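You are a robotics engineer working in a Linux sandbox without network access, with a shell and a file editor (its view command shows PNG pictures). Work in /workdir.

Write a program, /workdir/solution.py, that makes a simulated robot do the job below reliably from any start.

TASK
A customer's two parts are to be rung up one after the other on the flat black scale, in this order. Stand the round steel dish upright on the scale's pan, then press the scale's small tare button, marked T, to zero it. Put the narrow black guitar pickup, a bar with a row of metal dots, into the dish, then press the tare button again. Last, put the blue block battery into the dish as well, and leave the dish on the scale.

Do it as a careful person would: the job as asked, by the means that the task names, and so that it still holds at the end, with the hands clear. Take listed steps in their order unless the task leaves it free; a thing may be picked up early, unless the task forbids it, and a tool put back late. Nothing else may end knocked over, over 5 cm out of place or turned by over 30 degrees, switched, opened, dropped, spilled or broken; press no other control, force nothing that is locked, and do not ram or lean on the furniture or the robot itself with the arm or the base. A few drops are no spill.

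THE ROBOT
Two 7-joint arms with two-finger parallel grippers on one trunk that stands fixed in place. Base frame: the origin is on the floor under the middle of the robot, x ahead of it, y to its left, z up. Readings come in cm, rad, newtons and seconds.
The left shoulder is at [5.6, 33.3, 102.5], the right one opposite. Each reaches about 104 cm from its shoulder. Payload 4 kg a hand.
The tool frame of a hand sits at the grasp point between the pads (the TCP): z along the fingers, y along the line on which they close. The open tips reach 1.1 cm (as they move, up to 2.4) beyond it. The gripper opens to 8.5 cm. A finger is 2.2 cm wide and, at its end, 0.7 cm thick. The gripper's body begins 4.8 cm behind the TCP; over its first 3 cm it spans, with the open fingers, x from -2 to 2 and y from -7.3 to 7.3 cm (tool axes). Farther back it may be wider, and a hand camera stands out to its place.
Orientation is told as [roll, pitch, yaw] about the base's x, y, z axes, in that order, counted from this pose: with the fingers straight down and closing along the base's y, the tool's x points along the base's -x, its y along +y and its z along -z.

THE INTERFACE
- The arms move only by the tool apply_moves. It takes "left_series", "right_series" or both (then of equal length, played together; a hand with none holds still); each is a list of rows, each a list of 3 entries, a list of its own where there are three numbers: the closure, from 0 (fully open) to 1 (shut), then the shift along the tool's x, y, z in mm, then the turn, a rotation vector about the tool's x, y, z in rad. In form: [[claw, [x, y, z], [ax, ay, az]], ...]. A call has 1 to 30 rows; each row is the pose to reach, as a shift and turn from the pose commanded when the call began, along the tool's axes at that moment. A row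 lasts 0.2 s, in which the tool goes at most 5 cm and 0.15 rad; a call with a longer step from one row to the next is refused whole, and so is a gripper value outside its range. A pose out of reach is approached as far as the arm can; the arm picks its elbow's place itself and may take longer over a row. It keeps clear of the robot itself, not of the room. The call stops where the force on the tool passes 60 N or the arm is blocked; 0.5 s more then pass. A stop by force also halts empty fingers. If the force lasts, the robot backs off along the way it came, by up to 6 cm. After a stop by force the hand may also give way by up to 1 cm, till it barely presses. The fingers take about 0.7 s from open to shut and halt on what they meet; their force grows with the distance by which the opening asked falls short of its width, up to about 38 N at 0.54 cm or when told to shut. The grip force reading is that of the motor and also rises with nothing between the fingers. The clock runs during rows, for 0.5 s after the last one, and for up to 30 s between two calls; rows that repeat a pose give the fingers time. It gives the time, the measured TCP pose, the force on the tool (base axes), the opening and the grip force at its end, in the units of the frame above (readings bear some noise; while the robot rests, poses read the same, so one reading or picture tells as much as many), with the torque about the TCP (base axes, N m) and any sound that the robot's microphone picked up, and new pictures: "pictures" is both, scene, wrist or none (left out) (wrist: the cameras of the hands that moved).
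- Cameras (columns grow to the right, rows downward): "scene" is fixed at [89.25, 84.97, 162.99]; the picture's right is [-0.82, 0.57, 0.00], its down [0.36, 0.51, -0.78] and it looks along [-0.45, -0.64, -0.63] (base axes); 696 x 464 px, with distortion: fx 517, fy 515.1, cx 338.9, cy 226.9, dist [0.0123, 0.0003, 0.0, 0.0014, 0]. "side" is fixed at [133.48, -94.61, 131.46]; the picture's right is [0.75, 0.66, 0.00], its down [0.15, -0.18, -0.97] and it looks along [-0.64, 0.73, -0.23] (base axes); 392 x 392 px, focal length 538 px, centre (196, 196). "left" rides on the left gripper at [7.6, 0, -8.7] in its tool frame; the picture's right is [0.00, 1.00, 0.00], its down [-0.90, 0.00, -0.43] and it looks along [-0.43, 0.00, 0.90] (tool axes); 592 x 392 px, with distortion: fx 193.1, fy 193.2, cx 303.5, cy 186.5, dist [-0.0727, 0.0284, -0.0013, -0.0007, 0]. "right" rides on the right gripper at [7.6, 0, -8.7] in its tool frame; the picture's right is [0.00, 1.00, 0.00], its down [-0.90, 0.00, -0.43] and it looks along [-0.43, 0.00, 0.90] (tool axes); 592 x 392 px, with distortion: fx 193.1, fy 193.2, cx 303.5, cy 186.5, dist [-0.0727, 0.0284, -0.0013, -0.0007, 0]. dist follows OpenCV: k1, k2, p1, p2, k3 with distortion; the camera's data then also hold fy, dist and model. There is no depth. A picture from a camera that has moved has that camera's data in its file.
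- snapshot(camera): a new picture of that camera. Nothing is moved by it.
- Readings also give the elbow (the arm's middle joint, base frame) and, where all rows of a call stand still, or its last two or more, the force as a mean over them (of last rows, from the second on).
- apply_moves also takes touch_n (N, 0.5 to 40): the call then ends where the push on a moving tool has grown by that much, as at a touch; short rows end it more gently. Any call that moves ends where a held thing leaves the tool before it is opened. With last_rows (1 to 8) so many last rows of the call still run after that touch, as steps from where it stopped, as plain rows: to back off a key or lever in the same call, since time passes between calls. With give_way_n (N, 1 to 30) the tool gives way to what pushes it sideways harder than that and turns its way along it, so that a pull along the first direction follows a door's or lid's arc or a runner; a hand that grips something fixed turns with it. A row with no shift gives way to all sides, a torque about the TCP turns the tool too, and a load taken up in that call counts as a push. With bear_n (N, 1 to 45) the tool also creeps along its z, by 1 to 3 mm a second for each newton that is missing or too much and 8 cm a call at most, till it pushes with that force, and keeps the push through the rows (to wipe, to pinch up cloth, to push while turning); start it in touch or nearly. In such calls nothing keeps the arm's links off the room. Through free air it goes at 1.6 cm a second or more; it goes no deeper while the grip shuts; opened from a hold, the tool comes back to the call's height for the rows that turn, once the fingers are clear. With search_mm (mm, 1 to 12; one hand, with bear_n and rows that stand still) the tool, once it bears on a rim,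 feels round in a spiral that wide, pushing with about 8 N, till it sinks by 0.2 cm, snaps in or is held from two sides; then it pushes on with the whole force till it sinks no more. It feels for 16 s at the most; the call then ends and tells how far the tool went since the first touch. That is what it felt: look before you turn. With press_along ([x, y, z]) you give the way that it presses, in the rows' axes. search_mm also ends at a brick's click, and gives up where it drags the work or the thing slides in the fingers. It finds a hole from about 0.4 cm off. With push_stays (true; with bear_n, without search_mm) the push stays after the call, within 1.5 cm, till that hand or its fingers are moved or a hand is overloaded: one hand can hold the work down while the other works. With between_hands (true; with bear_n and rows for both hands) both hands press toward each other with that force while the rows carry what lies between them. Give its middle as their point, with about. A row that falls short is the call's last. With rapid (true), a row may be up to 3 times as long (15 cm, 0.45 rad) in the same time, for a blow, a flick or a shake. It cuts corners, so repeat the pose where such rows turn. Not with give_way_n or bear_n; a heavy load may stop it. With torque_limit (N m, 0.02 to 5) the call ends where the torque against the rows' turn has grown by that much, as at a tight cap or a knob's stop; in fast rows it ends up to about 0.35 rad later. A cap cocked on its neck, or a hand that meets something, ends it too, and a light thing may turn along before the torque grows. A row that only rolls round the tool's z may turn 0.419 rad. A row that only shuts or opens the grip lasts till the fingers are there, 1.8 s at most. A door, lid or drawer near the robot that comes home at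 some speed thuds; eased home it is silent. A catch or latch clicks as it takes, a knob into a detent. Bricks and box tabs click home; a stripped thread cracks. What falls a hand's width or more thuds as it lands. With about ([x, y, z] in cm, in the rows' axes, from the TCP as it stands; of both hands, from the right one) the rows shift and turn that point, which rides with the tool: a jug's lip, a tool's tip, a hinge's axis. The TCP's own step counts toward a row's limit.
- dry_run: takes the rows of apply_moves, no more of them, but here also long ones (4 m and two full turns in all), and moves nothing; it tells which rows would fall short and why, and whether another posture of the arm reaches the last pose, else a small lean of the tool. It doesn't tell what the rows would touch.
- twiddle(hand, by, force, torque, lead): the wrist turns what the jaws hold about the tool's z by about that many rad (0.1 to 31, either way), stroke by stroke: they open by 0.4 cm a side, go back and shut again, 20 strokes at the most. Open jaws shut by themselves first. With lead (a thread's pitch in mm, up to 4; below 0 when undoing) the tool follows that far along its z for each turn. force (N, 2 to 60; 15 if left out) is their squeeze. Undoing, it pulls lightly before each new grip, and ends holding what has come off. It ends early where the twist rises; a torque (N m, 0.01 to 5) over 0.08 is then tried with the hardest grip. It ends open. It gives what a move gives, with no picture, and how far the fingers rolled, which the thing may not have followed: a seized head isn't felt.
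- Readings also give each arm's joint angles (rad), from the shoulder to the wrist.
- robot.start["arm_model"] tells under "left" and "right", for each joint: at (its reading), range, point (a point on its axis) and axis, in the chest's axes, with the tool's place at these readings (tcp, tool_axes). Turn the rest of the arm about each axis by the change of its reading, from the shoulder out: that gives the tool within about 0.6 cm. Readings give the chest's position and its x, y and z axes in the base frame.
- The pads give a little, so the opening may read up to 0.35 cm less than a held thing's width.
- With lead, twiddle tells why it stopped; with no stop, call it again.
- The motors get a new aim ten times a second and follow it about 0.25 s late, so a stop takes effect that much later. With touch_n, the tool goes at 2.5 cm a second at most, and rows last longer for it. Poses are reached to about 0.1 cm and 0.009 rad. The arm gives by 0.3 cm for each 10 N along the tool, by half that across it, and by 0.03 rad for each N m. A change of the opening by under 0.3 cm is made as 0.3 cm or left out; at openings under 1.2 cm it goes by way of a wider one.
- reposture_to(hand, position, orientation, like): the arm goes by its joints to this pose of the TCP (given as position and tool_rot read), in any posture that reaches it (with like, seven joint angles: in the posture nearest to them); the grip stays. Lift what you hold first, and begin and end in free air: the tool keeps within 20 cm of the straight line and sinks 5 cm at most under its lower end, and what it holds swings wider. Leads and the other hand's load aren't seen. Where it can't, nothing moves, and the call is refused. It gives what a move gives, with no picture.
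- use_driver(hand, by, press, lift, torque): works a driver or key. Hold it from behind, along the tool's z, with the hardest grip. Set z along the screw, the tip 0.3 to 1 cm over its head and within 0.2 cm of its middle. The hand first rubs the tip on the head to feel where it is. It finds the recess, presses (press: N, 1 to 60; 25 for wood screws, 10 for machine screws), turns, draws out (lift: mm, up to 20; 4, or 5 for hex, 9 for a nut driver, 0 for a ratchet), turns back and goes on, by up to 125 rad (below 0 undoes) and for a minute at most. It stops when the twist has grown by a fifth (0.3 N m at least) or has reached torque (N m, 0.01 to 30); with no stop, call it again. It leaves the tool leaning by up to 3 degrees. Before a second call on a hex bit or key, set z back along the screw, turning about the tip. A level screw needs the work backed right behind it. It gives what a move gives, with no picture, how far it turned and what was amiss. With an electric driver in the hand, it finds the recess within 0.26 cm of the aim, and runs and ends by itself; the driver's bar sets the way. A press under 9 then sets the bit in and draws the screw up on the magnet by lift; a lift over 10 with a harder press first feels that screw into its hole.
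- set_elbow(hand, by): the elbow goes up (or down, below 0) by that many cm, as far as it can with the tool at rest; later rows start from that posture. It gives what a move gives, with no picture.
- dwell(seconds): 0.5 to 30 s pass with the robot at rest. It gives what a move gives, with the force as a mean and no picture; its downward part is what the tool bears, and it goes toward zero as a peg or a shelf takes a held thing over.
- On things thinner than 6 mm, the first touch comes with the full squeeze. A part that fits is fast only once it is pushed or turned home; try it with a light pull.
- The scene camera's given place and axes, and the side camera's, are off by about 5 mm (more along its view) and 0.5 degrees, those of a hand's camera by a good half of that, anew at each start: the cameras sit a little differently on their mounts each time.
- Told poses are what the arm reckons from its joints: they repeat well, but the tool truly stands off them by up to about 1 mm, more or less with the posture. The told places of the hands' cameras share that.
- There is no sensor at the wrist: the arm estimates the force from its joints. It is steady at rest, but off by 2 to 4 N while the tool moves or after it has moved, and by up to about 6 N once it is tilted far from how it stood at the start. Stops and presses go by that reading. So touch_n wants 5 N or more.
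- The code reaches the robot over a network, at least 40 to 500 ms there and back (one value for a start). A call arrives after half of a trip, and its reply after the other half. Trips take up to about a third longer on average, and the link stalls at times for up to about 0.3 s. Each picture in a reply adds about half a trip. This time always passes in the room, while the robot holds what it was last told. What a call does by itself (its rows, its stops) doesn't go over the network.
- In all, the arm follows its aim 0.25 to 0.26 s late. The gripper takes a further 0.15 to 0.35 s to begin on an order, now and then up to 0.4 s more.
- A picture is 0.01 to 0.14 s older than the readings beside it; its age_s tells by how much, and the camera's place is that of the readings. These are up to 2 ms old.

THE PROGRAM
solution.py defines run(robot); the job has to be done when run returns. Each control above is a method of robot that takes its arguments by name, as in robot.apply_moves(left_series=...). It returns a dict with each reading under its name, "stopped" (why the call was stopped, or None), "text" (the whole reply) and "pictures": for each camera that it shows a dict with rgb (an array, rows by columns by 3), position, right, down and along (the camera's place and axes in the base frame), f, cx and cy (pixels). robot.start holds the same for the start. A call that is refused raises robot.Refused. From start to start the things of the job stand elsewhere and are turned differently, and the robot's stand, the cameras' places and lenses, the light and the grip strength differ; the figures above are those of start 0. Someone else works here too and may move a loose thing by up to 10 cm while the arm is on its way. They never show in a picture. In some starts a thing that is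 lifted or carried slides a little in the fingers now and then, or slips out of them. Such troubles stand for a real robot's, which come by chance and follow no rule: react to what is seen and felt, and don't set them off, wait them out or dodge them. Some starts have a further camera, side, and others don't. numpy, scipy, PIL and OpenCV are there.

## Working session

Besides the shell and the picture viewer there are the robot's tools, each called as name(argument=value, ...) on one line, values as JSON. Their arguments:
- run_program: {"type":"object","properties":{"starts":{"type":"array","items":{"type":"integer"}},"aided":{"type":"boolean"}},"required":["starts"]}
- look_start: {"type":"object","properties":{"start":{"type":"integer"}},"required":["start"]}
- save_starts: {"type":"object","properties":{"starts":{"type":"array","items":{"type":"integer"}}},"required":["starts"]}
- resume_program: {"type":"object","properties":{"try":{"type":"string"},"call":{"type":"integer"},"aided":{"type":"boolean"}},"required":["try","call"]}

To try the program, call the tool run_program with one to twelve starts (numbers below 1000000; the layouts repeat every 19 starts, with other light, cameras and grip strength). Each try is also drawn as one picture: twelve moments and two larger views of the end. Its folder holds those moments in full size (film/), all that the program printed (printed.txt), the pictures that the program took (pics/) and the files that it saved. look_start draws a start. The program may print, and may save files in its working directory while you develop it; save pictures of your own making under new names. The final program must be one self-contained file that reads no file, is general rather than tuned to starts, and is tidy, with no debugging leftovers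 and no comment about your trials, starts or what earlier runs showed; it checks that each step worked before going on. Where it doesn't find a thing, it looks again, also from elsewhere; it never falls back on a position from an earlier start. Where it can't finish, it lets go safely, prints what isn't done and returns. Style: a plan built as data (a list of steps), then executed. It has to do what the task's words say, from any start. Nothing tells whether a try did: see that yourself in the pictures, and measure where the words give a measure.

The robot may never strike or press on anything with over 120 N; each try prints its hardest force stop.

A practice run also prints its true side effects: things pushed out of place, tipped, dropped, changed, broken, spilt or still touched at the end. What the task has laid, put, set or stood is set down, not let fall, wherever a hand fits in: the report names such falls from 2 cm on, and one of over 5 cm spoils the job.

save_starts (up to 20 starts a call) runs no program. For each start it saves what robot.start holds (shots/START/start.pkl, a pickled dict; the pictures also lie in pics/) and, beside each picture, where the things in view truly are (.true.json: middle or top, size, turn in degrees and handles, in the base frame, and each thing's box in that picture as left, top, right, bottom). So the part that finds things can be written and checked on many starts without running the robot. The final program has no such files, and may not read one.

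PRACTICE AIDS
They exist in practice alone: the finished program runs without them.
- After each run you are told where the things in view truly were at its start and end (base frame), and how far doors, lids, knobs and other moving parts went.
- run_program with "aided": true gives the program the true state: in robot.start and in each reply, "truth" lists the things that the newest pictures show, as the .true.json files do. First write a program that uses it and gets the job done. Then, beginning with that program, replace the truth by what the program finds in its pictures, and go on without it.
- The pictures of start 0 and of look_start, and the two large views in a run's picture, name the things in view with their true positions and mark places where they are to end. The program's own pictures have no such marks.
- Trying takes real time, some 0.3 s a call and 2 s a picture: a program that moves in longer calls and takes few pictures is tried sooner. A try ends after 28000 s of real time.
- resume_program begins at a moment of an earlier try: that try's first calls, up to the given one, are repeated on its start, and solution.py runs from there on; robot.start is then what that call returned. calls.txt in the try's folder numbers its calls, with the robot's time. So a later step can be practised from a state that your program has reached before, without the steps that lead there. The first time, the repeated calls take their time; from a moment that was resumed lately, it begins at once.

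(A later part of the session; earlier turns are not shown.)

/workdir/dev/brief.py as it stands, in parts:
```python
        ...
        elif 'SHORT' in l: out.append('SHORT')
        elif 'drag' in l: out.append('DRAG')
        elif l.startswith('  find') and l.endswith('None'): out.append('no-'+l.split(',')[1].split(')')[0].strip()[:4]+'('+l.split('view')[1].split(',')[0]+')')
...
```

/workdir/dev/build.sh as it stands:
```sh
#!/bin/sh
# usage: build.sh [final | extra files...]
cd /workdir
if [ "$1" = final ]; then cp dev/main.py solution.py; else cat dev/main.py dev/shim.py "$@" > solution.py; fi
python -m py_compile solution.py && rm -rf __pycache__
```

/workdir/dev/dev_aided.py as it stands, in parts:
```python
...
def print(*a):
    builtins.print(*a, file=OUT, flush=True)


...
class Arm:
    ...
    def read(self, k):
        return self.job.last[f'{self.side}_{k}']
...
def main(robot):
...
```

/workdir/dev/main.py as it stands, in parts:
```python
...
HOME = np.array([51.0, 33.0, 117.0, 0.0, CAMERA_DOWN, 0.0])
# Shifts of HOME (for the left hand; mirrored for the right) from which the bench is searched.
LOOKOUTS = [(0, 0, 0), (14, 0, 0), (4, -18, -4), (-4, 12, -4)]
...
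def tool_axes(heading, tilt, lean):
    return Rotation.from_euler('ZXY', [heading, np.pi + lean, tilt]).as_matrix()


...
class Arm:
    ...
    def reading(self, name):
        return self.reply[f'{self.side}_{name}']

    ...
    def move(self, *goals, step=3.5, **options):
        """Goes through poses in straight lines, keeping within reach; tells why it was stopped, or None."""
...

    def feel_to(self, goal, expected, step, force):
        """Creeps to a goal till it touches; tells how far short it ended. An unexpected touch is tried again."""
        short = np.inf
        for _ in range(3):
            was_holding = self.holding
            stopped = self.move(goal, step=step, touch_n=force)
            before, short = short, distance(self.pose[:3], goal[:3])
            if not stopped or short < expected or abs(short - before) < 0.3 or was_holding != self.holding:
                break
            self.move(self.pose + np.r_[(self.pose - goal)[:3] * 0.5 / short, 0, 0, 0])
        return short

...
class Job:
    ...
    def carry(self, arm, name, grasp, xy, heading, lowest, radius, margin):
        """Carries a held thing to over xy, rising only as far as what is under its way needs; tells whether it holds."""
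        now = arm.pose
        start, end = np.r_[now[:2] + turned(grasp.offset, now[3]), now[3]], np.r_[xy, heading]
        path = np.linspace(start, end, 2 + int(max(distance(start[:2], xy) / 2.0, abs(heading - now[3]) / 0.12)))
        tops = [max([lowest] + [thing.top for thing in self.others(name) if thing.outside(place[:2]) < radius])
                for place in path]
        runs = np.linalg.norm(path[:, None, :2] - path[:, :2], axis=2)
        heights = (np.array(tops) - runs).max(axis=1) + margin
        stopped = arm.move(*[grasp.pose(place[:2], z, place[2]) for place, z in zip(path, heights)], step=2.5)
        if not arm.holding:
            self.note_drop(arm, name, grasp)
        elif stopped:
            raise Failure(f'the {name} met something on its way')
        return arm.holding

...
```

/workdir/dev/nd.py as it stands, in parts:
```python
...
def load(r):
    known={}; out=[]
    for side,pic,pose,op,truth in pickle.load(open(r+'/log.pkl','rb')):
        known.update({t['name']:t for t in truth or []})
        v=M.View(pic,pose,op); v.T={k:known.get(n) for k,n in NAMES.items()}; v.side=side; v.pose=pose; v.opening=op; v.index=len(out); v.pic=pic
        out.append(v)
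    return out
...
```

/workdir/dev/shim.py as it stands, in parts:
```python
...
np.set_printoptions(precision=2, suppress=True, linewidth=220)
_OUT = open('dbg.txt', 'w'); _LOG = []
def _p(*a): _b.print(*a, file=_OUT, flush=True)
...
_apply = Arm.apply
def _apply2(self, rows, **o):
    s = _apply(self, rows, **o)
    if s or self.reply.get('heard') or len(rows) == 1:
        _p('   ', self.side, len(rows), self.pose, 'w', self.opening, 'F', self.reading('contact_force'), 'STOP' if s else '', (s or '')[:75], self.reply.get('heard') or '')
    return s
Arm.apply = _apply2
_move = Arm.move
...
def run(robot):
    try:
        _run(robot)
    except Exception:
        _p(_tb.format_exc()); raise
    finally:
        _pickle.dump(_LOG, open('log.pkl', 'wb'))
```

run_program(starts=[12,19,20,21,22,23,24,25,26,27,28,29], aided=true)

```text
start 12: the program ran to its end; ended at 150 s after 86 calls; force stops 0; side effects: none; picture: runs/011_start12/film.png
truly, at the start (base frame, cm): steel parts dish middle [64.9, 24.4, 92.2], turned 9.0 degrees; kitchen scale pan top [69.8, -5.0, 91.9], turned -90.0 degrees; kitchen scale tare button middle [59.4, -10.5, 92.0], slid to -0.0 (shut 0.0, open 0.2); spare guitar pickup middle [59.5, -44.2, 90.9], turned -84.0 degrees; block battery middle [62.7, -37.3, 92.5], turned 177.0 degrees
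truly, at the end (base frame, cm): steel parts dish middle [69.6, -5.4, 94.0], turned -15.0 degrees; kitchen scale pan top [69.8, -5.0, 91.9], turned -90.0 degrees; kitchen scale tare button middle [59.4, -10.5, 92.0], slid to -0.0 (shut 0.0, open 0.2); spare guitar pickup middle [68.0, -3.8, 94.1], turned 24.0 degrees; block battery middle [70.6, -7.9, 95.7], turned -157.0 degrees; kitchen scale middle [68.0, -5.0, 91.0], turned -90.0 degrees; loose guitar neck middle [82.4, 46.5, 91.2], turned -89.0 degrees
truly, parts that move: kitchen scale tare button slides from 0 (shut) to 2 (open) mm: -0 at the start, -0 to 1.5 on the way, -0 at the end; white jig wire turns from -8 (shut) to 22 (open) degrees: 12 at the start, 12 to 12 on the way, 12 at the end
Done: both parts are in the dish on the scale, which was tared before each.

start 19: the program ran to its end; ended at 177 s after 87 calls; force stops 0; side effects: none; picture: runs/011_start19/film.png
truly, at the start (base frame, cm): steel parts dish middle [62.6, 49.3, 92.2], turned -168.0 degrees; kitchen scale pan top [69.8, 5.0, 91.9], turned -90.0 degrees; kitchen scale tare button middle [59.4, -0.5, 92.0], slid to -0.0 (shut 0.0, open 0.2); spare guitar pickup middle [71.0, -14.8, 90.9], turned -15.0 degrees; block battery middle [71.3, -36.4, 92.5], turned 145.0 degrees; kitchen scale middle [68.0, 5.0, 91.0], turned -90.0 degrees
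truly, at the end (base frame, cm): steel parts dish middle [70.1, 5.2, 94.0], turned 152.0 degrees; kitchen scale pan top [69.8, 5.0, 91.9], turned -90.0 degrees; kitchen scale tare button middle [59.4, -0.5, 92.0], slid to -0.0 (shut 0.0, open 0.2); spare guitar pickup middle [68.6, 6.7, 94.1], turned 30.0 degrees; block battery middle [71.2, 2.7, 95.7], turned -149.0 degrees; kitchen scale middle [68.0, 5.0, 91.0], turned -90.0 degrees
truly, parts that move: kitchen scale tare button slides from 0 (shut) to 2 (open) mm: -0 at the start, -0 to 1.5 on the way, -0 at the end; white jig wire turns from -8 (shut) to 22 (open) degrees: 12 at the start, 12 to 12 on the way, 12 at the end
Done: both parts are in the dish on the scale, which was tared before each.

start 20: the program ran to its end; ended at 186 s after 109 calls; force stops 0; side effects: none; picture: runs/011_start20/film.png
truly, at the start (base frame, cm): steel parts dish middle [64.6, 22.3, 92.2], turned -160.0 degrees; kitchen scale pan top [69.8, 0.0, 91.9], turned -90.0 degrees; kitchen scale tare button middle [59.4, -5.5, 92.0], slid to -0.0 (shut 0.0, open 0.2); spare guitar pickup middle [75.0, -17.5, 90.9], turned 31.0 degrees; block battery middle [60.2, -46.7, 92.5], turned 114.0 degrees; kitchen scale middle [68.0, 0.0, 91.0], turned -90.0 degrees
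truly, at the end (base frame, cm): steel parts dish middle [69.5, -0.1, 94.0], turned 169.0 degrees; kitchen scale pan top [69.8, 0.0, 91.9], turned -90.0 degrees; kitchen scale tare button middle [59.4, -5.5, 92.0], slid to -0.0 (shut 0.0, open 0.2); spare guitar pickup middle [68.1, 1.8, 94.1], turned 28.0 degrees; block battery middle [70.6, -2.3, 94.2], turned 118.0 degrees; loose guitar neck middle [82.4, 51.5, 91.2], turned -89.0 degrees
truly, parts that move: kitchen scale tare button slides from 0 (shut) to 2 (open) mm: -0 at the start, -0 to 1.5 on the way, -0 at the end; white jig wire turns from -8 (shut) to 22 (open) degrees: 12 at the start, 12 to 12 on the way, 12 at the end; red pliers handle turns from 0 (shut) to 32 (open) degrees: -0 at the start, -0 to -0 on the way, -0 at the end
Done: both parts are in the dish on the scale, which was tared before each.

start 21: the program ran to its end; ended at 173 s after 96 calls; force stops 0; side effects: none; picture: runs/011_start21/film.png
truly, at the start (base frame, cm): steel parts dish middle [54.8, 25.8, 92.2], turned 8.0 degrees; kitchen scale pan top [64.8, -5.0, 91.9], turned -90.0 degrees; kitchen scale tare button middle [54.4, -10.5, 92.0], slid to -0.0 (shut 0.0, open 0.2); spare guitar pickup middle [60.6, -19.6, 90.9], turned 45.0 degrees; block battery middle [72.4, -40.9, 92.5], turned -39.0 degrees; kitchen scale middle [63.0, -5.0, 91.0], turned -90.0 degrees
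truly, at the end (base frame, cm): steel parts dish middle [64.9, -5.1, 94.0], turned -16.0 degrees; kitchen scale pan top [64.8, -5.0, 91.9], turned -90.0 degrees; kitchen scale tare button middle [54.4, -10.5, 92.0], slid to -0.0 (shut 0.0, open 0.2); spare guitar pickup middle [63.8, -3.2, 94.1], turned 26.0 degrees; block battery middle [66.2, -7.5, 95.7], turned 25.0 degrees; loose guitar neck middle [77.4, 46.5, 91.2], turned -89.0 degrees; kitchen scale middle [63.0, -5.0, 91.0], turned -90.0 degrees; sanding block middle [83.0, -25.0, 91.6], turned -18.0 degrees; white jig wire middle [84.9, 21.3, 92.0], turned to 12.0 degrees (shut -8.0, open 22.0); potentiometer wiring jig middle [86.5, 25.0, 91.6], turned -81.0 degrees
truly, parts that move: kitchen scale tare button slides from 0 (shut) to 2 (open) mm: -0 at the start, -0 to 1.5 on the way, -0 at the end; white jig wire turns from -8 (shut) to 22 (open) degrees: 12 at the start, 12 to 12 on the way, 12 at the end
Done: both parts are in the dish on the scale, which was tared before each.

start 22: the program ran to its end; ended at 182 s after 87 calls; force stops 0; side effects: none; picture: runs/011_start22/film.png
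truly, at the start (base frame, cm): steel parts dish middle [68.1, 21.3, 92.2], turned -35.0 degrees; kitchen scale pan top [74.8, -5.0, 91.9], turned -90.0 degrees; kitchen scale tare button middle [64.4, -10.5, 92.0], slid to -0.0 (shut 0.0, open 0.2); spare guitar pickup middle [76.0, -44.8, 90.9], turned 7.0 degrees; block battery middle [66.4, -28.5, 92.5], turned -7.0 degrees
truly, at the end (base frame, cm): steel parts dish middle [74.7, -5.2, 94.0], turned -53.0 degrees; kitchen scale pan top [74.8, -5.0, 91.9], turned -90.0 degrees; kitchen scale tare button middle [64.4, -10.5, 92.0], slid to -0.0 (shut 0.0, open 0.2); spare guitar pickup middle [73.8, -3.4, 94.1], turned 22.0 degrees; block battery middle [75.8, -7.6, 95.7], turned 22.0 degrees; kitchen scale middle [73.0, -5.0, 91.0], turned -90.0 degrees
truly, parts that move: kitchen scale tare button slides from 0 (shut) to 2 (open) mm: -0 at the start, -0 to 1.5 on the way, -0 at the end; white jig wire turns from -8 (shut) to 22 (open) degrees: 12 at the start, 12 to 12 on the way, 12 at the end
Done: both parts are in the dish on the scale, which was tared before each.

start 23: the program ran to its end; ended at 176 s after 99 calls; force stops 0; side effects: none; picture: runs/011_start23/film.png
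truly, at the start (base frame, cm): steel parts dish middle [68.4, 47.4, 92.2], turned -95.0 degrees; kitchen scale pan top [69.8, 0.0, 91.9], turned -90.0 degrees; kitchen scale tare button middle [59.4, -5.5, 92.0], slid to -0.0 (shut 0.0, open 0.2); spare guitar pickup middle [63.4, -31.5, 90.9], turned -163.0 degrees; block battery middle [56.8, -20.2, 92.5], turned -78.0 degrees; kitchen scale middle [68.0, 0.0, 91.0], turned -90.0 degrees
truly, at the end (base frame, cm): steel parts dish middle [69.8, -0.3, 94.0], turned -137.0 degrees; kitchen scale pan top [69.8, 0.0, 91.9], turned -90.0 degrees; kitchen scale tare button middle [59.4, -5.5, 92.0], slid to -0.0 (shut 0.0, open 0.2); spare guitar pickup middle [68.7, 1.5, 94.1], turned -153.0 degrees; block battery middle [71.3, -2.5, 95.7], turned -153.0 degrees; loose guitar neck middle [82.4, 51.5, 91.2], turned -89.0 degrees
truly, parts that move: kitchen scale tare button slides from 0 (shut) to 2 (open) mm: -0 at the start, -0 to 1.5 on the way, -0 at the end; white jig wire turns from -8 (shut) to 22 (open) degrees: 12 at the start, 12 to 12 on the way, 12 at the end
Done: both parts are in the dish on the scale, which was tared before each.

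start 24: the program ran to its end; ended at 144 s after 85 calls; force stops 0; side effects: none; picture: runs/011_start24/film.png
truly, at the start (base frame, cm): steel parts dish middle [64.9, 28.2, 92.2], turned 129.0 degrees; kitchen scale pan top [69.8, -5.0, 91.9], turned -90.0 degrees; kitchen scale tare button middle [59.4, -10.5, 92.0], slid to -0.0 (shut 0.0, open 0.2); spare guitar pickup middle [59.0, -32.3, 90.9], turned -69.0 degrees; block battery middle [78.4, -23.9, 92.5], turned -64.0 degrees; kitchen scale middle [68.0, -5.0, 91.0], turned -90.0 degrees
truly, at the end (base frame, cm): steel parts dish middle [70.1, -4.9, 94.0], turned 107.0 degrees; kitchen scale pan top [69.8, -5.0, 91.9], turned -90.0 degrees; kitchen scale tare button middle [59.4, -10.5, 92.0], slid to -0.0 (shut 0.0, open 0.2); spare guitar pickup middle [68.9, -2.9, 94.1], turned 24.0 degrees; block battery middle [70.9, -7.2, 95.7], turned -66.0 degrees; kitchen scale middle [68.0, -5.0, 91.0], turned -90.0 degrees; loose guitar neck middle [82.4, 46.5, 91.2], turned -89.0 degrees
truly, parts that move: kitchen scale tare button slides from 0 (shut) to 2 (open) mm: -0 at the start, -0 to 1.5 on the way, -0 at the end; white jig wire turns from -8 (shut) to 22 (open) degrees: 12 at the start, 12 to 12 on the way, 12 at the end
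Done: both parts are in the dish on the scale, which was tared before each.

start 25: the program ran to its end; ended at 205 s after 107 calls; force stops 0; side effects: none; picture: runs/011_start25/film.png
truly, at the start (base frame, cm): steel parts dish middle [64.6, 30.0, 92.2], turned -170.0 degrees; kitchen scale pan top [69.8, 0.0, 91.9], turned -90.0 degrees; kitchen scale tare button middle [59.4, -5.5, 92.0], slid to -0.0 (shut 0.0, open 0.2); spare guitar pickup middle [76.4, -31.6, 90.9], turned -69.0 degrees; block battery middle [67.6, -31.2, 92.5], turned 166.0 degrees; kitchen scale middle [68.0, 0.0, 91.0], turned -90.0 degrees
truly, at the end (base frame, cm): steel parts dish middle [70.0, -0.2, 94.0], turned 177.0 degrees; kitchen scale pan top [69.8, 0.0, 91.9], turned -90.0 degrees; kitchen scale tare button middle [59.4, -5.5, 92.0], slid to -0.0 (shut 0.0, open 0.2); spare guitar pickup middle [69.0, 1.5, 94.1], turned 27.0 degrees; block battery middle [71.5, -2.6, 95.7], turned -153.0 degrees; loose guitar neck middle [82.4, 51.5, 91.2], turned -89.0 degrees
truly, parts that move: kitchen scale tare button slides from 0 (shut) to 2 (open) mm: -0 at the start, -0 to 1.5 on the way, -0 at the end; white jig wire turns from -8 (shut) to 22 (open) degrees: 12 at the start, 12 to 12 on the way, 12 at the end; red pliers handle turns from 0 (shut) to 32 (open) degrees: -0 at the start, -0 to -0 on the way, -0 at the end
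Done: both parts are in the dish on the scale, which was tared before each.

start 26: the program ran to its end; ended at 122 s after 56 calls; force stops 0; side effects: spare guitar pickup was let fall 5 cm into its place; picture: runs/011_start26/film.png
truly, at the start (base frame, cm): steel parts dish middle [57.3, 32.8, 92.2], turned 157.0 degrees; kitchen scale pan top [64.8, -5.0, 91.9], turned -90.0 degrees; kitchen scale tare button middle [54.4, -10.5, 92.0], slid to -0.0 (shut 0.0, open 0.2); spare guitar pickup middle [71.7, -39.6, 90.9], turned -159.0 degrees; block battery middle [61.2, -45.1, 92.5], turned -154.0 degrees; kitchen scale middle [63.0, -5.0, 91.0], turned -90.0 degrees
truly, at the end (base frame, cm): steel parts dish middle [65.3, -4.2, 94.0], turned 127.0 degrees; kitchen scale pan top [64.8, -5.0, 91.9], turned -90.0 degrees; kitchen scale tare button middle [54.4, -10.5, 92.0], slid to -0.0 (shut 0.0, open 0.2); spare guitar pickup middle [67.5, -15.7, 91.1], turned -180.0 degrees; block battery middle [61.2, -45.1, 92.5], turned -154.0 degrees; kitchen scale middle [63.0, -5.0, 91.0], turned -90.0 degrees; felt wax dauber middle [82.0, -10.0, 93.1], turned -90.0 degrees; sanding block middle [83.0, -25.0, 91.6], turned -18.0 degrees; yellow polishing cloth middle [85.3, 5.7, 90.2], its own corners [[76.3, 11.6, 90.2], [79.2, -3.6, 90.3], [94.0, 0.3, 90.4], [91.3, 14.8, 90.3]], 97% lying open; maple blank middle [101.0, -15.0, 91.2], turned -90.0 degrees; loose guitar neck middle [77.4, 46.5, 91.2], turned -89.0 degrees; white jig wire middle [84.9, 21.3, 92.0], turned to 12.0 degrees (shut -8.0, open 22.0); small orange screwdriver middle [100.5, -34.3, 90.8], turned 7.0 degrees; spare machine head middle [93.6, 18.0, 91.7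], turned -150.0 degrees; potentiometer wiring jig middle [86.5, 25.0, 91.6], turned -81.0 degrees
truly, parts that move: kitchen scale tare button slides from 0 (shut) to 2 (open) mm: -0 at the start, -0 to 1.5 on the way, -0 at the end; white jig wire turns from -8 (shut) to 22 (open) degrees: 12 at the start, 12 to 12 on the way, 12 at the end
Stopped: row 1 steps farther than a row can; nothing moved.
Not done: put the pickup into the dish.
Not done: tare the scale with the pickup in the dish.
Not done: put the battery into the dish.
Not done: check that the dish stands on the scale with both parts.

start 27: the program ran to its end; ended at 164 s after 99 calls; force stops 0; side effects: none; picture: runs/011_start27/film.png
truly, at the start (base frame, cm): steel parts dish middle [62.3, 46.8, 92.2], turned -27.0 degrees; kitchen scale pan top [69.8, 5.0, 91.9], turned -90.0 degrees; kitchen scale tare button middle [59.4, -0.5, 92.0], slid to -0.0 (shut 0.0, open 0.2); spare guitar pickup middle [56.8, -10.5, 90.9], turned -128.0 degrees; block battery middle [68.7, -23.4, 92.5], turned -122.0 degrees; kitchen scale middle [68.0, 5.0, 91.0], turned -90.0 degrees
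truly, at the end (base frame, cm): steel parts dish middle [70.1, 4.9, 94.0], turned -63.0 degrees; kitchen scale pan top [69.8, 5.0, 91.9], turned -90.0 degrees; kitchen scale tare button middle [59.4, -0.5, 92.0], slid to -0.0 (shut 0.0, open 0.2); spare guitar pickup middle [68.8, 6.6, 94.1], turned -149.0 degrees; block battery middle [71.3, 2.6, 95.7], turned -149.0 degrees; kitchen scale middle [68.0, 5.0, 91.0], turned -90.0 degrees
truly, parts that move: kitchen scale tare button slides from 0 (shut) to 2 (open) mm: -0 at the start, -0 to 1.5 on the way, -0 at the end; white jig wire turns from -8 (shut) to 22 (open) degrees: 12 at the start, 12 to 12 on the way, 12 at the end
Done: both parts are in the dish on the scale, which was tared before each.

start 28: the program ran to its end; ended at 159 s after 88 calls; force stops 0; side effects: none; picture: runs/011_start28/film.png
truly, at the start (base frame, cm): steel parts dish middle [61.4, 40.0, 92.2], turned 27.0 degrees; kitchen scale pan top [69.8, 0.0, 91.9], turned -90.0 degrees; kitchen scale tare button middle [59.4, -5.5, 92.0], slid to -0.0 (shut 0.0, open 0.2); spare guitar pickup middle [57.3, -25.5, 90.9], turned -4.0 degrees; block battery middle [71.8, -13.7, 92.5], turned 134.0 degrees; kitchen scale middle [68.0, 0.0, 91.0], turned -90.0 degrees
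truly, at the end (base frame, cm): steel parts dish middle [69.9, -0.3, 94.0], turned -8.0 degrees; kitchen scale pan top [69.8, 0.0, 91.9], turned -90.0 degrees; kitchen scale tare button middle [59.4, -5.5, 92.0], slid to -0.0 (shut 0.0, open 0.2); spare guitar pickup middle [69.4, 1.5, 94.1], turned 27.0 degrees; block battery middle [71.8, -2.4, 95.7], turned -153.0 degrees; loose guitar neck middle [82.4, 51.5, 91.2], turned -89.0 degrees
truly, parts that move: kitchen scale tare button slides from 0 (shut) to 2 (open) mm: -0 at the start, -0 to 1.5 on the way, -0 at the end; white jig wire turns from -8 (shut) to 22 (open) degrees: 12 at the start, 12 to 12 on the way, 12 at the end
Done: both parts are in the dish on the scale, which was tared before each.

start 29: the program ran to its end; ended at 153 s after 86 calls; force stops 0; side effects: none; picture: runs/011_start29/film.png
truly, at the start (base frame, cm): steel parts dish middle [70.2, 45.8, 92.2], turned 31.0 degrees; kitchen scale pan top [74.8, 0.0, 91.9], turned -90.0 degrees; kitchen scale tare button middle [64.4, -5.5, 92.0], slid to -0.0 (shut 0.0, open 0.2); spare guitar pickup middle [79.8, -27.5, 90.9], turned 141.0 degrees; block battery middle [66.9, -30.5, 92.5], turned -55.0 degrees; kitchen scale middle [73.0, 0.0, 91.0], turned -90.0 degrees
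truly, at the end (base frame, cm): steel parts dish middle [75.1, 0.1, 94.0], turned -6.0 degrees; kitchen scale pan top [74.8, 0.0, 91.9], turned -90.0 degrees; kitchen scale tare button middle [64.4, -5.5, 92.0], slid to -0.0 (shut 0.0, open 0.2); spare guitar pickup middle [73.8, 1.8, 94.1], turned -154.0 degrees; block battery middle [75.8, -2.4, 95.7], turned 26.0 degrees
truly, parts that move: kitchen scale tare button slides from 0 (shut) to 2 (open) mm: -0 at the start, -0 to 1.5 on the way, -0 at the end; white jig wire turns from -8 (shut) to 22 (open) degrees: 12 at the start, 12 to 12 on the way, 12 at the end
Done: both parts are in the dish on the scale, which was tared before each.
```

```bash
cd /workdir && python dev/brief.py '011*'; awk '/STEP put_in_dish.*pickup/,0' runs/011_start26/dbg.txt | grep -v fit_dish | sed -e "s/('ale pan[^)]*), //; s/, ('battery[^)]*)//" | cut -c1-230 | head -40
```

```text
011_start12 | surve@0 | stand@14 f0.07 pick f1.17 | tare@50 f1.09 click t2.90 | put_i@70 f0.11 pick f1.31 | tare@102 f0.96 click t2.90 | put_i@117 f0.11 pick f1.26 | check@144 t4.05
011_start19 | surve@0 | stand@14 f0.05 pick f1.37 | tare@60 f1.08 click t2.90 | put_i@84 f0.06 pick f1.28 | tare@114 f1.00 click t2.95 | put_i@134 f0.11 pick f1.28 | check@170 t4.05
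011_start20 | surve@0 | stand@13 GONE PICK-NO f0.08 pick f1.37 | tare@68 f1.13 click t3.00 | put_i@89 f0.04 pick f1.28 | tare@116 f1.01 click t2.95 | put_i@132 f0.07 pick STOP[): the held thing left the tool; the commande] DROP f0.09 pick f1.26 | check@180 t4.20
011_start21 | surve@0 | stand@14 GONE PICK-NO f0.12 pick f1.33 | tare@72 f1.06 click t3.00 | put_i@93 f0.05 pick f1.26 | tare@120 f1.03 click t3.00 | put_i@137 f0.06 pick f1.28 | check@167 t4.25
011_start22 | surve@0 | stand@15 f0.09 pick f1.17 | tare@59 f1.21 click t2.95 | put_i@83 f0.04 pick f1.29 | tare@122 f0.99 click t2.95 | put_i@141 f0.12 pick f1.24 | check@175 t4.10
011_start23 | surve@0 no-batt(1) | stand@14 f0.04 pick f1.32 | tare@57 f1.06 click t3.05 | put_i@79 f0.06 pick STOP[: the held thing left the tool; the commanded] DROP no-batt(15) f0.12 pick f1.29 | tare@123 f1.00 click t3.05 | put_i@141 no-scal(22) f0.07 pick f1.27 | check@170 t4.25
011_start24 | surve@0 | stand@13 f0.08 pick f1.12 | tare@50 f1.06 click t2.95 | put_i@70 f0.07 pick f1.30 | tare@98 f1.02 click t2.90 | put_i@114 no-scal(18) f0.07 pick f1.27 | check@139 t4.15
011_start25 | surve@0 | stand@14 GONE PICK-NO f0.03 pick f1.19 | tare@76 f1.07 click t3.00 | put_i@99 f0.09 pick STOP[): the held thing left the tool; the commande] DROP f0.02 pick f1.37 | tare@149 f0.99 click t3.00 | put_i@167 f0.04 pick f1.31 | check@198 t4.20
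011_start26 | surve@0 | stand@15 f0.10 pick f1.31 | tare@63 f1.06 click t2.95 | put_i@88 f0.15 pick f5.43 SHORT SHORT
011_start27 | surve@0 | stand@13 f0.02 pick f1.16 | tare@52 f1.13 click t2.95 | put_i@72 no-scal(11) f0.11 pick f1.31 | tare@98 f1.03 click t2.95 | put_i@113 f0.07 pick STOP[: the held thing left the tool; the commanded] DROP f0.02 pick f1.30 | check@158 t4.15
011_start28 | surve@0 | stand@14 f0.10 pick f1.18 | tare@55 f1.02 click t3.05 | put_i@77 f0.13 pick f1.25 | tare@106 f1.02 click t3.00 | put_i@122 f0.06 pick f2.07 | check@153 t4.20
011_start29 | surve@0 | stand@14 f0.04 pick f1.35 | tare@54 f1.13 click t2.90 | put_i@75 f0.10 pick f1.28 | tare@103 f1.02 click t2.90 | put_i@119 f0.05 pick f1.26 | check@147 t4.10
STEP put_in_dish () {'name': 'pickup', 'aside': 2.1} clock 88.2
view11 right [ 65.75 -38.99 103.06  -0.09   0.45   0.  ] 8.5 [('ts dish', [65.5, -4.6, 94.0], 128.0, 0), (' pickup', [71.7, -39.6, 90.9], -159.0, 0)]
  fit_part (view11, pickup) -> (Box([ 71.58 -39.55] y21 z90.06 (8.2, 2.0, 1.6)), 0.86)
  find (view11, pickup) -> Box([ 71.58 -39.55] y21 z90.06 (8.2, 2.0, 1.6))
  fit_part (view11, battery) -> (Box([ 61.11 -45.14] y27 z90.06 (2.6, 1.8, 4.6)), 0.78)
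  find (view11, battery) -> Box([ 61.11 -45.14] y27 z90.06 (2.6, 1.8, 4.6))
  part_grasp (right, pickup) -> (Grasp([0.05 0.  ] d2.70 t0.05 o5.0), 0.36, (8.20, 2.00, 1.60), 7.49)
    right 1 [ 65.74 -38.96 103.07  -0.09   0.45   0.  ] w 5.03 F [-0.7, -1.3, 2.7]   
view12 right [ 71.54 -39.49  98.05   0.36   0.05   0.  ] 5.03 [('ts dish', [65.5, -4.6, 94.0], 128.0, 0), (' pickup', [71.7, -39.6, 90.9], -159.0, 0)]
  fit_part (view12, pickup) -> (Box([ 72.03 -39.4 ] y22 z90.06 (8.2, 2.0, 1.6)), 0.84)
  still_there (right, pickup) -> True
    right 1 [ 71.93 -39.47  97.43   0.36   0.05   0.  ] w 5.03 F [0.4, 0.2, 1.0]   
  feel_to (right) -> 0.15
view13 right [ 72.01 -39.33  92.88   0.36   0.05   0.  ] 5.03 [('ts dish', [65.5, -4.6, 94.0], 128.0, 0), (' pickup', [71.7, -39.6, 90.9], -159.0, 0)]
  fit_part (view13, pickup) -> (Box([ 71.95 -39.4 ] y22 z90.06 (8.2, 2.0, 1.6)), 0.81)
  still_there (right, pickup) -> True
    right 1 [ 72.01 -39.36  92.83   0.36   0.05   0.  ] w 1.79 F [0.2, -0.3, 1.3]   
  pick (right, pickup) -> True
  spot_in_dish (right, pickup) -> ([64.5  -2.71], 0.45)
    right 22 [ 66.74 -13.91  97.88   0.42   0.05   0.  ] w 1.79 F [0.4, 0.8, 1.0] STOP stopped in row 15 (right hand): the force on the tool changed by as much as 
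    right 1 [ 66.75 -13.93  98.26   0.42   0.05  -0.  ] w 1.79 F [0.3, -0.6, -0.1]   
    right 22 [ 66.71 -13.88  97.89   0.42   0.05   0.  ] w 1.79 F [0.4, 1.1, 0.5] STOP stopped in row 5 (right hand): the force on the tool changed by as much as  
  feel_to (right) -> 5.43
    right 1 [ 66.79 -14.    97.86   0.42   0.05  -0.  ] w 3.28 F [0.4, -2.4, 0.6]   
    SHORT right [ 66.55 -14.09 102.85   0.42   0.05  -0.  ] [-0.    0.05 -1.09 -0.    0.    0.  ]
    SHORT right [ 51.   -33.   117.     0.     0.45   0.  ] [ 15.59  18.81 -14.83   0.41  -0.39   0.  ]
```

View /workdir/runs/011_start26/film.png

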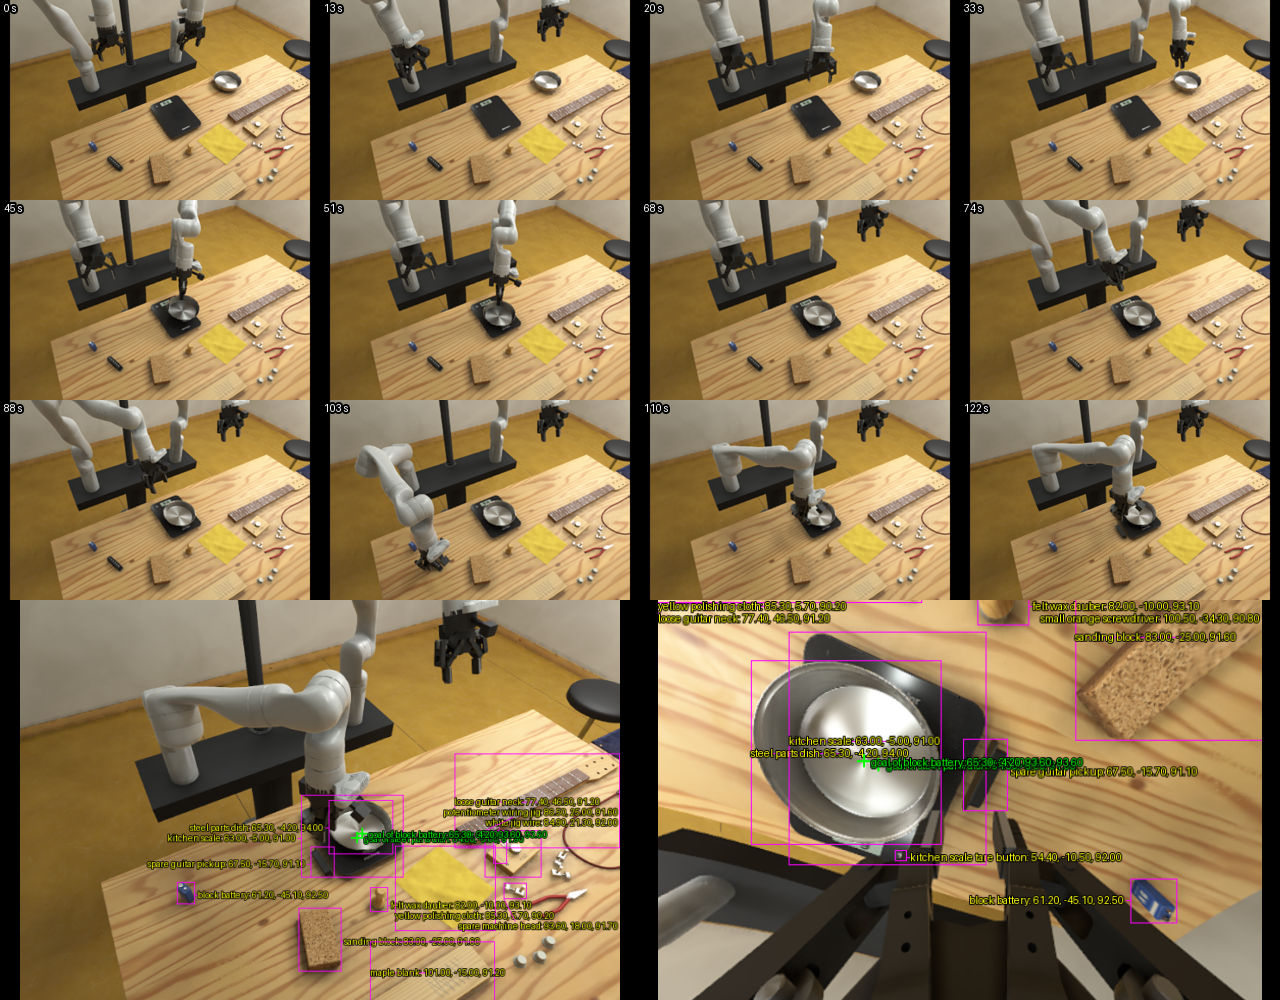

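```bash
cd /workdir && tail -12 runs/011_start26/calls.txt | cut -c1-330; ls runs/011_start26; python - <<'EOF'
import pickle
s=pickle.load(open('/workdir/shots/7/start.pkl','rb'))
for k in ('left','right'):
    m=s['arm_model'][k]; print(k, m['range'], [round(a,2) for a in m['at']])
import glob
for d in range(20):
    s=pickle.load(open(f'/workdir/shots/{d}/start.pkl','rb'))
    print(d,[round(a,2) for a in s['left_joint angles']],[round(a,2) for a in s['right_joint angles']])
EOF
```

```text
44 98.5 s snapshot
45 100.0 s apply_moves
46 102.9 s apply_moves
47 103.4 s snapshot
48 105.6 s apply_moves
49 110.5 s apply_moves
50 114.9 s apply_moves
51 116.0 s apply_moves
52 118.0 s apply_moves
53 119.4 s apply_moves
54 120.8 s apply_moves
55 121.9 s apply_moves
calls.txt
dbg.txt
film
film.png
log.pkl
pics
printed.txt
solution.py
left [[-3.05433, 3.05433], [-2.19911, 2.19911], [-3.05433, 3.05433], [0.03491, 2.53073], [-3.05433, 3.05433], [-2.04204, 2.04204], [-3.05433, 3.05433]] [-0.08, 0.09, 0.67, 1.37, -0.06, 1.7, -2.4]
right [[-3.05433, 3.05433], [-2.19911, 2.19911], [-3.05433, 3.05433], [0.03491, 2.53073], [-3.05433, 3.05433], [-2.04204, 2.04204], [-3.05433, 3.05433]] [-0.82, 0.38, -1.55, 1.48, 0.38, 1.64, 2.44]
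0 [-0.86, 0.07, 0.01, 1.41, 0.0, 1.66, -2.27] [0.56, 0.12, -0.05, 1.29, 0.01, 1.73, 2.53]
1 [-0.19, 0.09, 0.57, 1.37, -0.05, 1.7, -2.38] [-0.51, 0.22, -1.04, 1.37, 0.19, 1.66, 2.64]
2 [-0.46, 0.08, 0.26, 1.41, -0.02, 1.65, -2.42] [0.56, 0.06, 0.0, 1.32, 0.0, 1.75, 2.58]
3 [-0.43, 0.08, 0.25, 1.5, -0.02, 1.57, -2.46] [0.29, 0.04, -0.26, 1.42, 0.01, 1.68, 2.6]
4 [-0.89, 0.08, -0.03, 1.49, 0.0, 1.57, -2.28] [0.69, 0.21, 0.01, 1.21, -0.0, 1.72, 2.46]
5 [-0.33, 0.09, 0.45, 1.33, -0.04, 1.73, -2.37] [-0.09, 0.26, -0.68, 1.33, 0.17, 1.6, 2.58]
6 [-0.67, 0.08, 0.09, 1.5, -0.01, 1.57, -2.39] [0.54, 0.04, 0.02, 1.29, 0.0, 1.81, 2.62]
7 [-0.08, 0.09, 0.67, 1.37, -0.06, 1.7, -2.4] [-0.82, 0.38, -1.55, 1.48, 0.38, 1.65, 2.44]
8 [-0.5, 0.08, 0.46, 1.5, -0.04, 1.57, -2.18] [0.66, 0.18, -0.01, 1.29, 0.0, 1.67, 2.47]
9 [-0.14, 0.25, -0.71, 1.35, 0.16, 1.6, 2.59] [0.0, 0.28, -0.61, 1.3, 0.16, 1.61, 2.56]
10 [-0.67, 0.1, 0.17, 1.27, -0.02, 1.77, -2.29] [0.12, 0.29, -0.49, 1.26, 0.14, 1.62, 2.55]
11 [-0.78, 0.09, -0.04, 1.49, 0.0, 1.57, -2.4] [-0.44, 0.28, -1.06, 1.4, 0.24, 1.61, 2.54]
12 [-0.07, 0.09, 0.65, 1.35, -0.06, 1.72, -2.44] [-0.97, 0.33, -1.64, 1.38, 0.34, 1.77, 2.54]
13 [-1.04, 0.2, -1.49, 1.3, 0.2, 1.82, 2.74] [0.12, 0.3, -0.51, 1.25, 0.15, 1.62, 2.54]
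14 [-0.47, 0.1, 0.39, 1.29, -0.04, 1.76, -2.29] [0.14, 0.32, -0.52, 1.23, 0.16, 1.63, 2.52]
15 [0.58, 0.11, -0.0, 1.23, 0.0, 1.81, 2.56] [0.1, 0.32, -0.55, 1.24, 0.16, 1.62, 2.52]
16 [0.69, 0.2, 0.01, 1.26, -0.0, 1.68, 2.47] [0.47, -0.01, -0.02, 1.43, 0.0, 1.72, 2.64]
17 [0.71, 0.34, -0.06, 0.82, 0.02, 1.98, 2.38] [-0.61, 0.25, -1.18, 1.38, 0.23, 1.67, 2.6]
18 [-0.52, 0.08, 0.45, 1.5, -0.04, 1.57, -2.18] [0.69, 0.21, -0.01, 1.33, 0.0, 1.59, 2.45]
19 [-0.4, 0.09, 0.56, 1.32, -0.05, 1.74, -2.19] [0.65, 0.17, -0.01, 1.31, 0.0, 1.66, 2.48]
```

```bash
cd /workdir && cat > solution.py <<'EOF'
import numpy as np
def run(robot):
    s=robot.start
    print(s['text'][:900])
    print(s['right_joint angles'], s['right_elbow'])
    r=robot.dry_run(right_series=[[1,[0,0,-50],[0,0,0]],[1,[0,100,-50],[0,0,0]]]); print(r['text'])
    r=robot.set_elbow(hand='right',by=30); print(r['text'][:300], r['right_joint angles'], r['right_elbow'])
    r=robot.dry_run(right_series=[[1,[0,0,-50],[0,0,0]],[1,[0,100,-50],[0,0,0]]]); print(r['text'])
EOF
```

```text
(no output)
```

resume_program(try="runs/011_start26", call=49, aided=true)

```text
start 26: the program ran to its end; ended at 113 s after 3 calls; force stops 0; side effects: spare pickup is still touched; picture: runs/012_start26/film.png
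truly, at the start (base frame, cm): steel parts dish middle [57.3, 32.8, 92.2], turned 157.0 degrees; kitchen scale pan top [64.8, -5.0, 91.9], turned -90.0 degrees; kitchen scale tare button middle [54.4, -10.5, 92.0], slid to -0.0 (shut 0.0, open 0.2); spare guitar pickup middle [71.7, -39.6, 90.9], turned -159.0 degrees; block battery middle [61.2, -45.1, 92.5], turned -154.0 degrees; kitchen scale middle [63.0, -5.0, 91.0], turned -90.0 degrees
truly, at the end (base frame, cm): steel parts dish middle [65.5, -4.6, 94.0], turned 128.0 degrees; kitchen scale pan top [64.8, -5.0, 91.9], turned -90.0 degrees; kitchen scale tare button middle [54.4, -10.5, 92.0], slid to -0.0 (shut 0.0, open 0.2); spare guitar pickup middle [66.4, -14.1, 98.8], turned -156.0 degrees; block battery middle [61.2, -45.1, 92.5], turned -154.0 degrees; kitchen scale middle [63.0, -5.0, 91.0], turned -90.0 degrees; felt wax dauber middle [82.0, -10.0, 93.1], turned -90.0 degrees; sanding block middle [83.0, -25.0, 91.6], turned -18.0 degrees; yellow polishing cloth middle [85.3, 5.7, 90.2], its own corners [[76.3, 11.6, 90.2], [79.2, -3.6, 90.3], [94.0, 0.3, 90.4], [91.3, 14.8, 90.3]], 97% lying open; maple blank middle [101.0, -15.0, 91.2], turned -90.0 degrees; loose guitar neck middle [77.4, 46.5, 91.2], turned -89.0 degrees; white jig wire middle [84.9, 21.3, 92.0], turned to 12.0 degrees (shut -8.0, open 22.0); spare machine head middle [93.6, 18.0, 91.7], turned -150.0 degrees; small orange screwdriver middle [100.5, -34.3, 90.8], turned 7.0 degrees; potentiometer wiring jig middle [86.5, 25.0, 91.6], turned -81.0 degrees; spare control knob middle [105.0, 7.0, 90.8], turned -90.0 degrees
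truly, parts that move: kitchen scale tare button slides from 0 (shut) to 2 (open) mm: -0 at the start, -0 to 1.5 on the way, -0 at the end; white jig wire turns from -8 (shut) to 22 (open) degrees: 12 at the start, 12 to 12 on the way, 12 at the end
clock: 110.5
left_position: [50.86, 32.98, 116.95]
left_tool_rot: [0.004, 0.448, -3.14]
left_contact_force: [-2.1, -1.7, 0.4]
left_torque: [0.07, -0.34, 0.08]
left_grip_width: 8.5
left_grip_force: 0.0
left_joint angles: [-0.356, 0.01, -0.353, 1.552, 0.0, 1.131, 0.003]
left_elbow: [6.0, 33.58, 144.59]
right_position: [66.75, -13.91, 100.66]
right_tool_rot: [0.002, 0.05, -2.723]
right_contact_force: [0.7, -0.6, 0.3]
right_torque: [0.11, 0.12, 0.0]
right_grip_width: 1.79
right_grip_force: 44.5
right_joint angles: [3.063, -1.117, 1.59, 0.771, 1.248, 1.831, -0.318]
right_elbow: [43.49, -34.8, 121.5]
right hand out of reach, approached as far as the arm can: row 18 (row 18: joint 1 at its end (1 is at the shoulder); short by 1.6 cm and 0.0 rad)
right joints allow a turn about the tool's z of: [2.618, -3.316]
chest position: [-0.0, -0.01, 102.47]
chest axes: [[1.0, 0.0, 0.0], [0.0, 1.0, 0.0], [
[3.063, -1.117, 1.59, 0.771, 1.248, 1.831, -0.318] [43.49, -34.8, 121.5]
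right hand would fall short: row 1, 2 (row 1: joint 1 at its end (1 is at the shoulder); short by 4.5 cm and 0.0 rad; another posture of the arm reaches the last pose)
clock: 112.5
left_position: [50.86, 32.98, 116.95]
left_tool_rot: [0.004, 0.448, -3.14]
left_contact_force: [-2.1, -2.0, 0.3]
left_torque: [0.1, -0.36, 0.09]
left_grip_width: 8.5
left_grip_force: 0.0
left_joint angles: [-0.356, 0.01, -0.353, 1.552, 0.0, 1.131, 0.003]
left_elbow: [6.0, 33.58, 144.59] [3.063, -1.115, 1.592, 0.771, 1.248, 1.831, -0.316] [43.49, -34.8, 121.5]
right hand would fall short: row 1, 2 (row 1: joint 1 at its end (1 is at the shoulder); short by 4.5 cm and 0.0 rad; another posture of the arm reaches the last pose)
```

```bash
cd /workdir && python - <<'EOF'
p='dev/main.py'; s=open(p).read()
s=s.replace("""# Shifts of HOME""","""HOME_JOINTS = [0.0, 0.0, 0.0, 1.55, 0.0, 1.13, 0.0]     # elbow up, shoulder and wrist untwisted
# Shifts of HOME""")
s=s.replace("""    def feel_to(self, goal""","""    def untwist(self):
        \"\"\"Goes home by its joints, to the posture that leaves them the most room.\"\"\"
        orientation = Rotation.from_matrix(tool_axes(*self.home[3:]) * [-1, 1, -1]).as_euler('xyz')
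        self.reply = self.robot.reposture_to(hand=self.side, position=self.home[:3].tolist(),
                                             orientation=orientation.tolist(), like=HOME_JOINTS)

    def feel_to(self, goal""")
s=s.replace("""            now = arm.pose
            arm.move(np.r_[now[0] + 4, arm.home[1], arm.home[2] + 1, now[3] / 2, 0, 0], arm.home)
""","""            arm.untwist()
""")
open(p,'w').write(s)
p='dev/shim.py'; s=open(p).read()
s=s.replace("""    s = _apply(self, rows, **o)
""","""    s = _apply(self, rows, **o)
    _J.setdefault(self.side, []).append(self.reading('joint angles'))
    if 'out of reach' in self.reply['text']: _p('    REACH', [l for l in self.reply['text'].split('\\n') if 'out of reach' in l])
""")
s=s.replace("_LOG = []","_LOG = []; _J = {}")
s=s.replace("""        _pickle.dump(_LOG""","""        for k, j in _J.items(): _p('JOINTS', k, np.min(j, 0), np.max(j, 0))
        _pickle.dump(_J, open('joints.pkl', 'wb'))
        _pickle.dump(_LOG""")
open(p,'w').write(s)
EOF
sed -i "s/        elif 'drag' in l/        elif 'REACH' in l: out.append('REACH')\n        elif 'drag' in l/" dev/brief.py; sh dev/build.sh
```

```text
(no output)
```

run_program(starts=[26,17,13], aided=true)

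```text
start 26: the program ran to its end; ended at 209 s after 97 calls; force stops 0; side effects: none; picture: runs/013_start26/film.png
truly, at the start (base frame, cm): steel parts dish middle [57.3, 32.8, 92.2], turned 157.0 degrees; kitchen scale pan top [64.8, -5.0, 91.9], turned -90.0 degrees; kitchen scale tare button middle [54.4, -10.5, 92.0], slid to -0.0 (shut 0.0, open 0.2); spare guitar pickup middle [71.7, -39.6, 90.9], turned -159.0 degrees; block battery middle [61.2, -45.1, 92.5], turned -154.0 degrees; kitchen scale middle [63.0, -5.0, 91.0], turned -90.0 degrees
truly, at the end (base frame, cm): steel parts dish middle [65.5, -4.8, 94.0], turned 127.0 degrees; kitchen scale pan top [64.8, -5.0, 91.9], turned -90.0 degrees; kitchen scale tare button middle [54.4, -10.5, 92.0], slid to -0.0 (shut 0.0, open 0.2); spare guitar pickup middle [64.3, -3.0, 94.1], turned -155.0 degrees; block battery middle [66.6, -7.1, 95.7], turned -154.0 degrees; loose guitar neck middle [77.4, 46.5, 91.2], turned -89.0 degrees; kitchen scale middle [63.0, -5.0, 91.0], turned -90.0 degrees; sanding block middle [83.0, -25.0, 91.6], turned -18.0 degrees; white jig wire middle [84.9, 21.3, 92.0], turned to 12.0 degrees (shut -8.0, open 22.0); potentiometer wiring jig middle [86.5, 25.0, 91.6], turned -81.0 degrees
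truly, parts that move: kitchen scale tare button slides from 0 (shut) to 2 (open) mm: -0 at the start, -0 to 1.5 on the way, -0 at the end; white jig wire turns from -8 (shut) to 22 (open) degrees: 12 at the start, 12 to 12 on the way, 12 at the end
Done: both parts are in the dish on the scale, which was tared before each.

start 17: the program ran to its end; ended at 186 s after 95 calls; force stops 0; side effects: none; picture: runs/013_start17/film.png
truly, at the start (base frame, cm): steel parts dish middle [54.8, 13.3, 92.2], turned -2.0 degrees; kitchen scale pan top [64.8, -5.0, 91.9], turned -90.0 degrees; kitchen scale tare button middle [54.4, -10.5, 92.0], slid to -0.0 (shut 0.0, open 0.2); spare guitar pickup middle [62.8, -47.6, 90.9], turned -18.0 degrees; block battery middle [51.5, -39.0, 92.5], turned 20.0 degrees; kitchen scale middle [63.0, -5.0, 91.0], turned -90.0 degrees
truly, at the end (base frame, cm): steel parts dish middle [64.6, -5.8, 94.0], turned -17.0 degrees; kitchen scale pan top [64.8, -5.0, 91.9], turned -90.0 degrees; kitchen scale tare button middle [54.4, -10.5, 92.0], slid to -0.0 (shut 0.0, open 0.2); spare guitar pickup middle [63.7, -4.1, 94.1], turned 25.0 degrees; block battery middle [66.0, -8.2, 95.7], turned 25.0 degrees; loose guitar neck middle [77.4, 46.5, 91.2], turned -89.0 degrees; kitchen scale middle [63.0, -5.0, 91.0], turned -90.0 degrees; sanding block middle [83.0, -25.0, 91.6], turned -18.0 degrees; white jig wire middle [84.9, 21.3, 92.0], turned to 12.0 degrees (shut -8.0, open 22.0); potentiometer wiring jig middle [86.5, 25.0, 91.6], turned -81.0 degrees
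truly, parts that move: kitchen scale tare button slides from 0 (shut) to 2 (open) mm: -0 at the start, -0 to 1.6 on the way, -0 at the end; white jig wire turns from -8 (shut) to 22 (open) degrees: 12 at the start, 12 to 12 on the way, 12 at the end
Done: both parts are in the dish on the scale, which was tared before each.

start 13: the program ran to its end; ended at 153 s after 87 calls; force stops 0; side effects: none; picture: runs/013_start13/film.png
truly, at the start (base frame, cm): steel parts dish middle [64.3, 44.9, 92.2], turned 5.0 degrees; kitchen scale pan top [69.8, 5.0, 91.9], turned -90.0 degrees; kitchen scale tare button middle [59.4, -0.5, 92.0], slid to -0.0 (shut 0.0, open 0.2); spare guitar pickup middle [75.8, -22.2, 90.9], turned -135.0 degrees; block battery middle [76.0, -8.2, 92.5], turned -139.0 degrees; kitchen scale middle [68.0, 5.0, 91.0], turned -90.0 degrees
truly, at the end (base frame, cm): steel parts dish middle [70.3, 4.9, 94.0], turned -35.0 degrees; kitchen scale pan top [69.8, 5.0, 91.9], turned -90.0 degrees; kitchen scale tare button middle [59.4, -0.5, 92.0], slid to -0.0 (shut 0.0, open 0.2); spare guitar pickup middle [69.2, 6.4, 94.1], turned -149.0 degrees; block battery middle [72.2, 3.0, 95.7], turned -149.0 degrees; kitchen scale middle [68.0, 5.0, 91.0], turned -90.0 degrees
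truly, parts that move: kitchen scale tare button slides from 0 (shut) to 2 (open) mm: -0 at the start, -0 to 1.5 on the way, -0 at the end; white jig wire turns from -8 (shut) to 22 (open) degrees: 12 at the start, 12 to 12 on the way, 12 at the end; red pliers handle turns from 0 (shut) to 32 (open) degrees: -0 at the start, -0 to -0 on the way, -0 at the end
Done: both parts are in the dish on the scale, which was tared before each.
```

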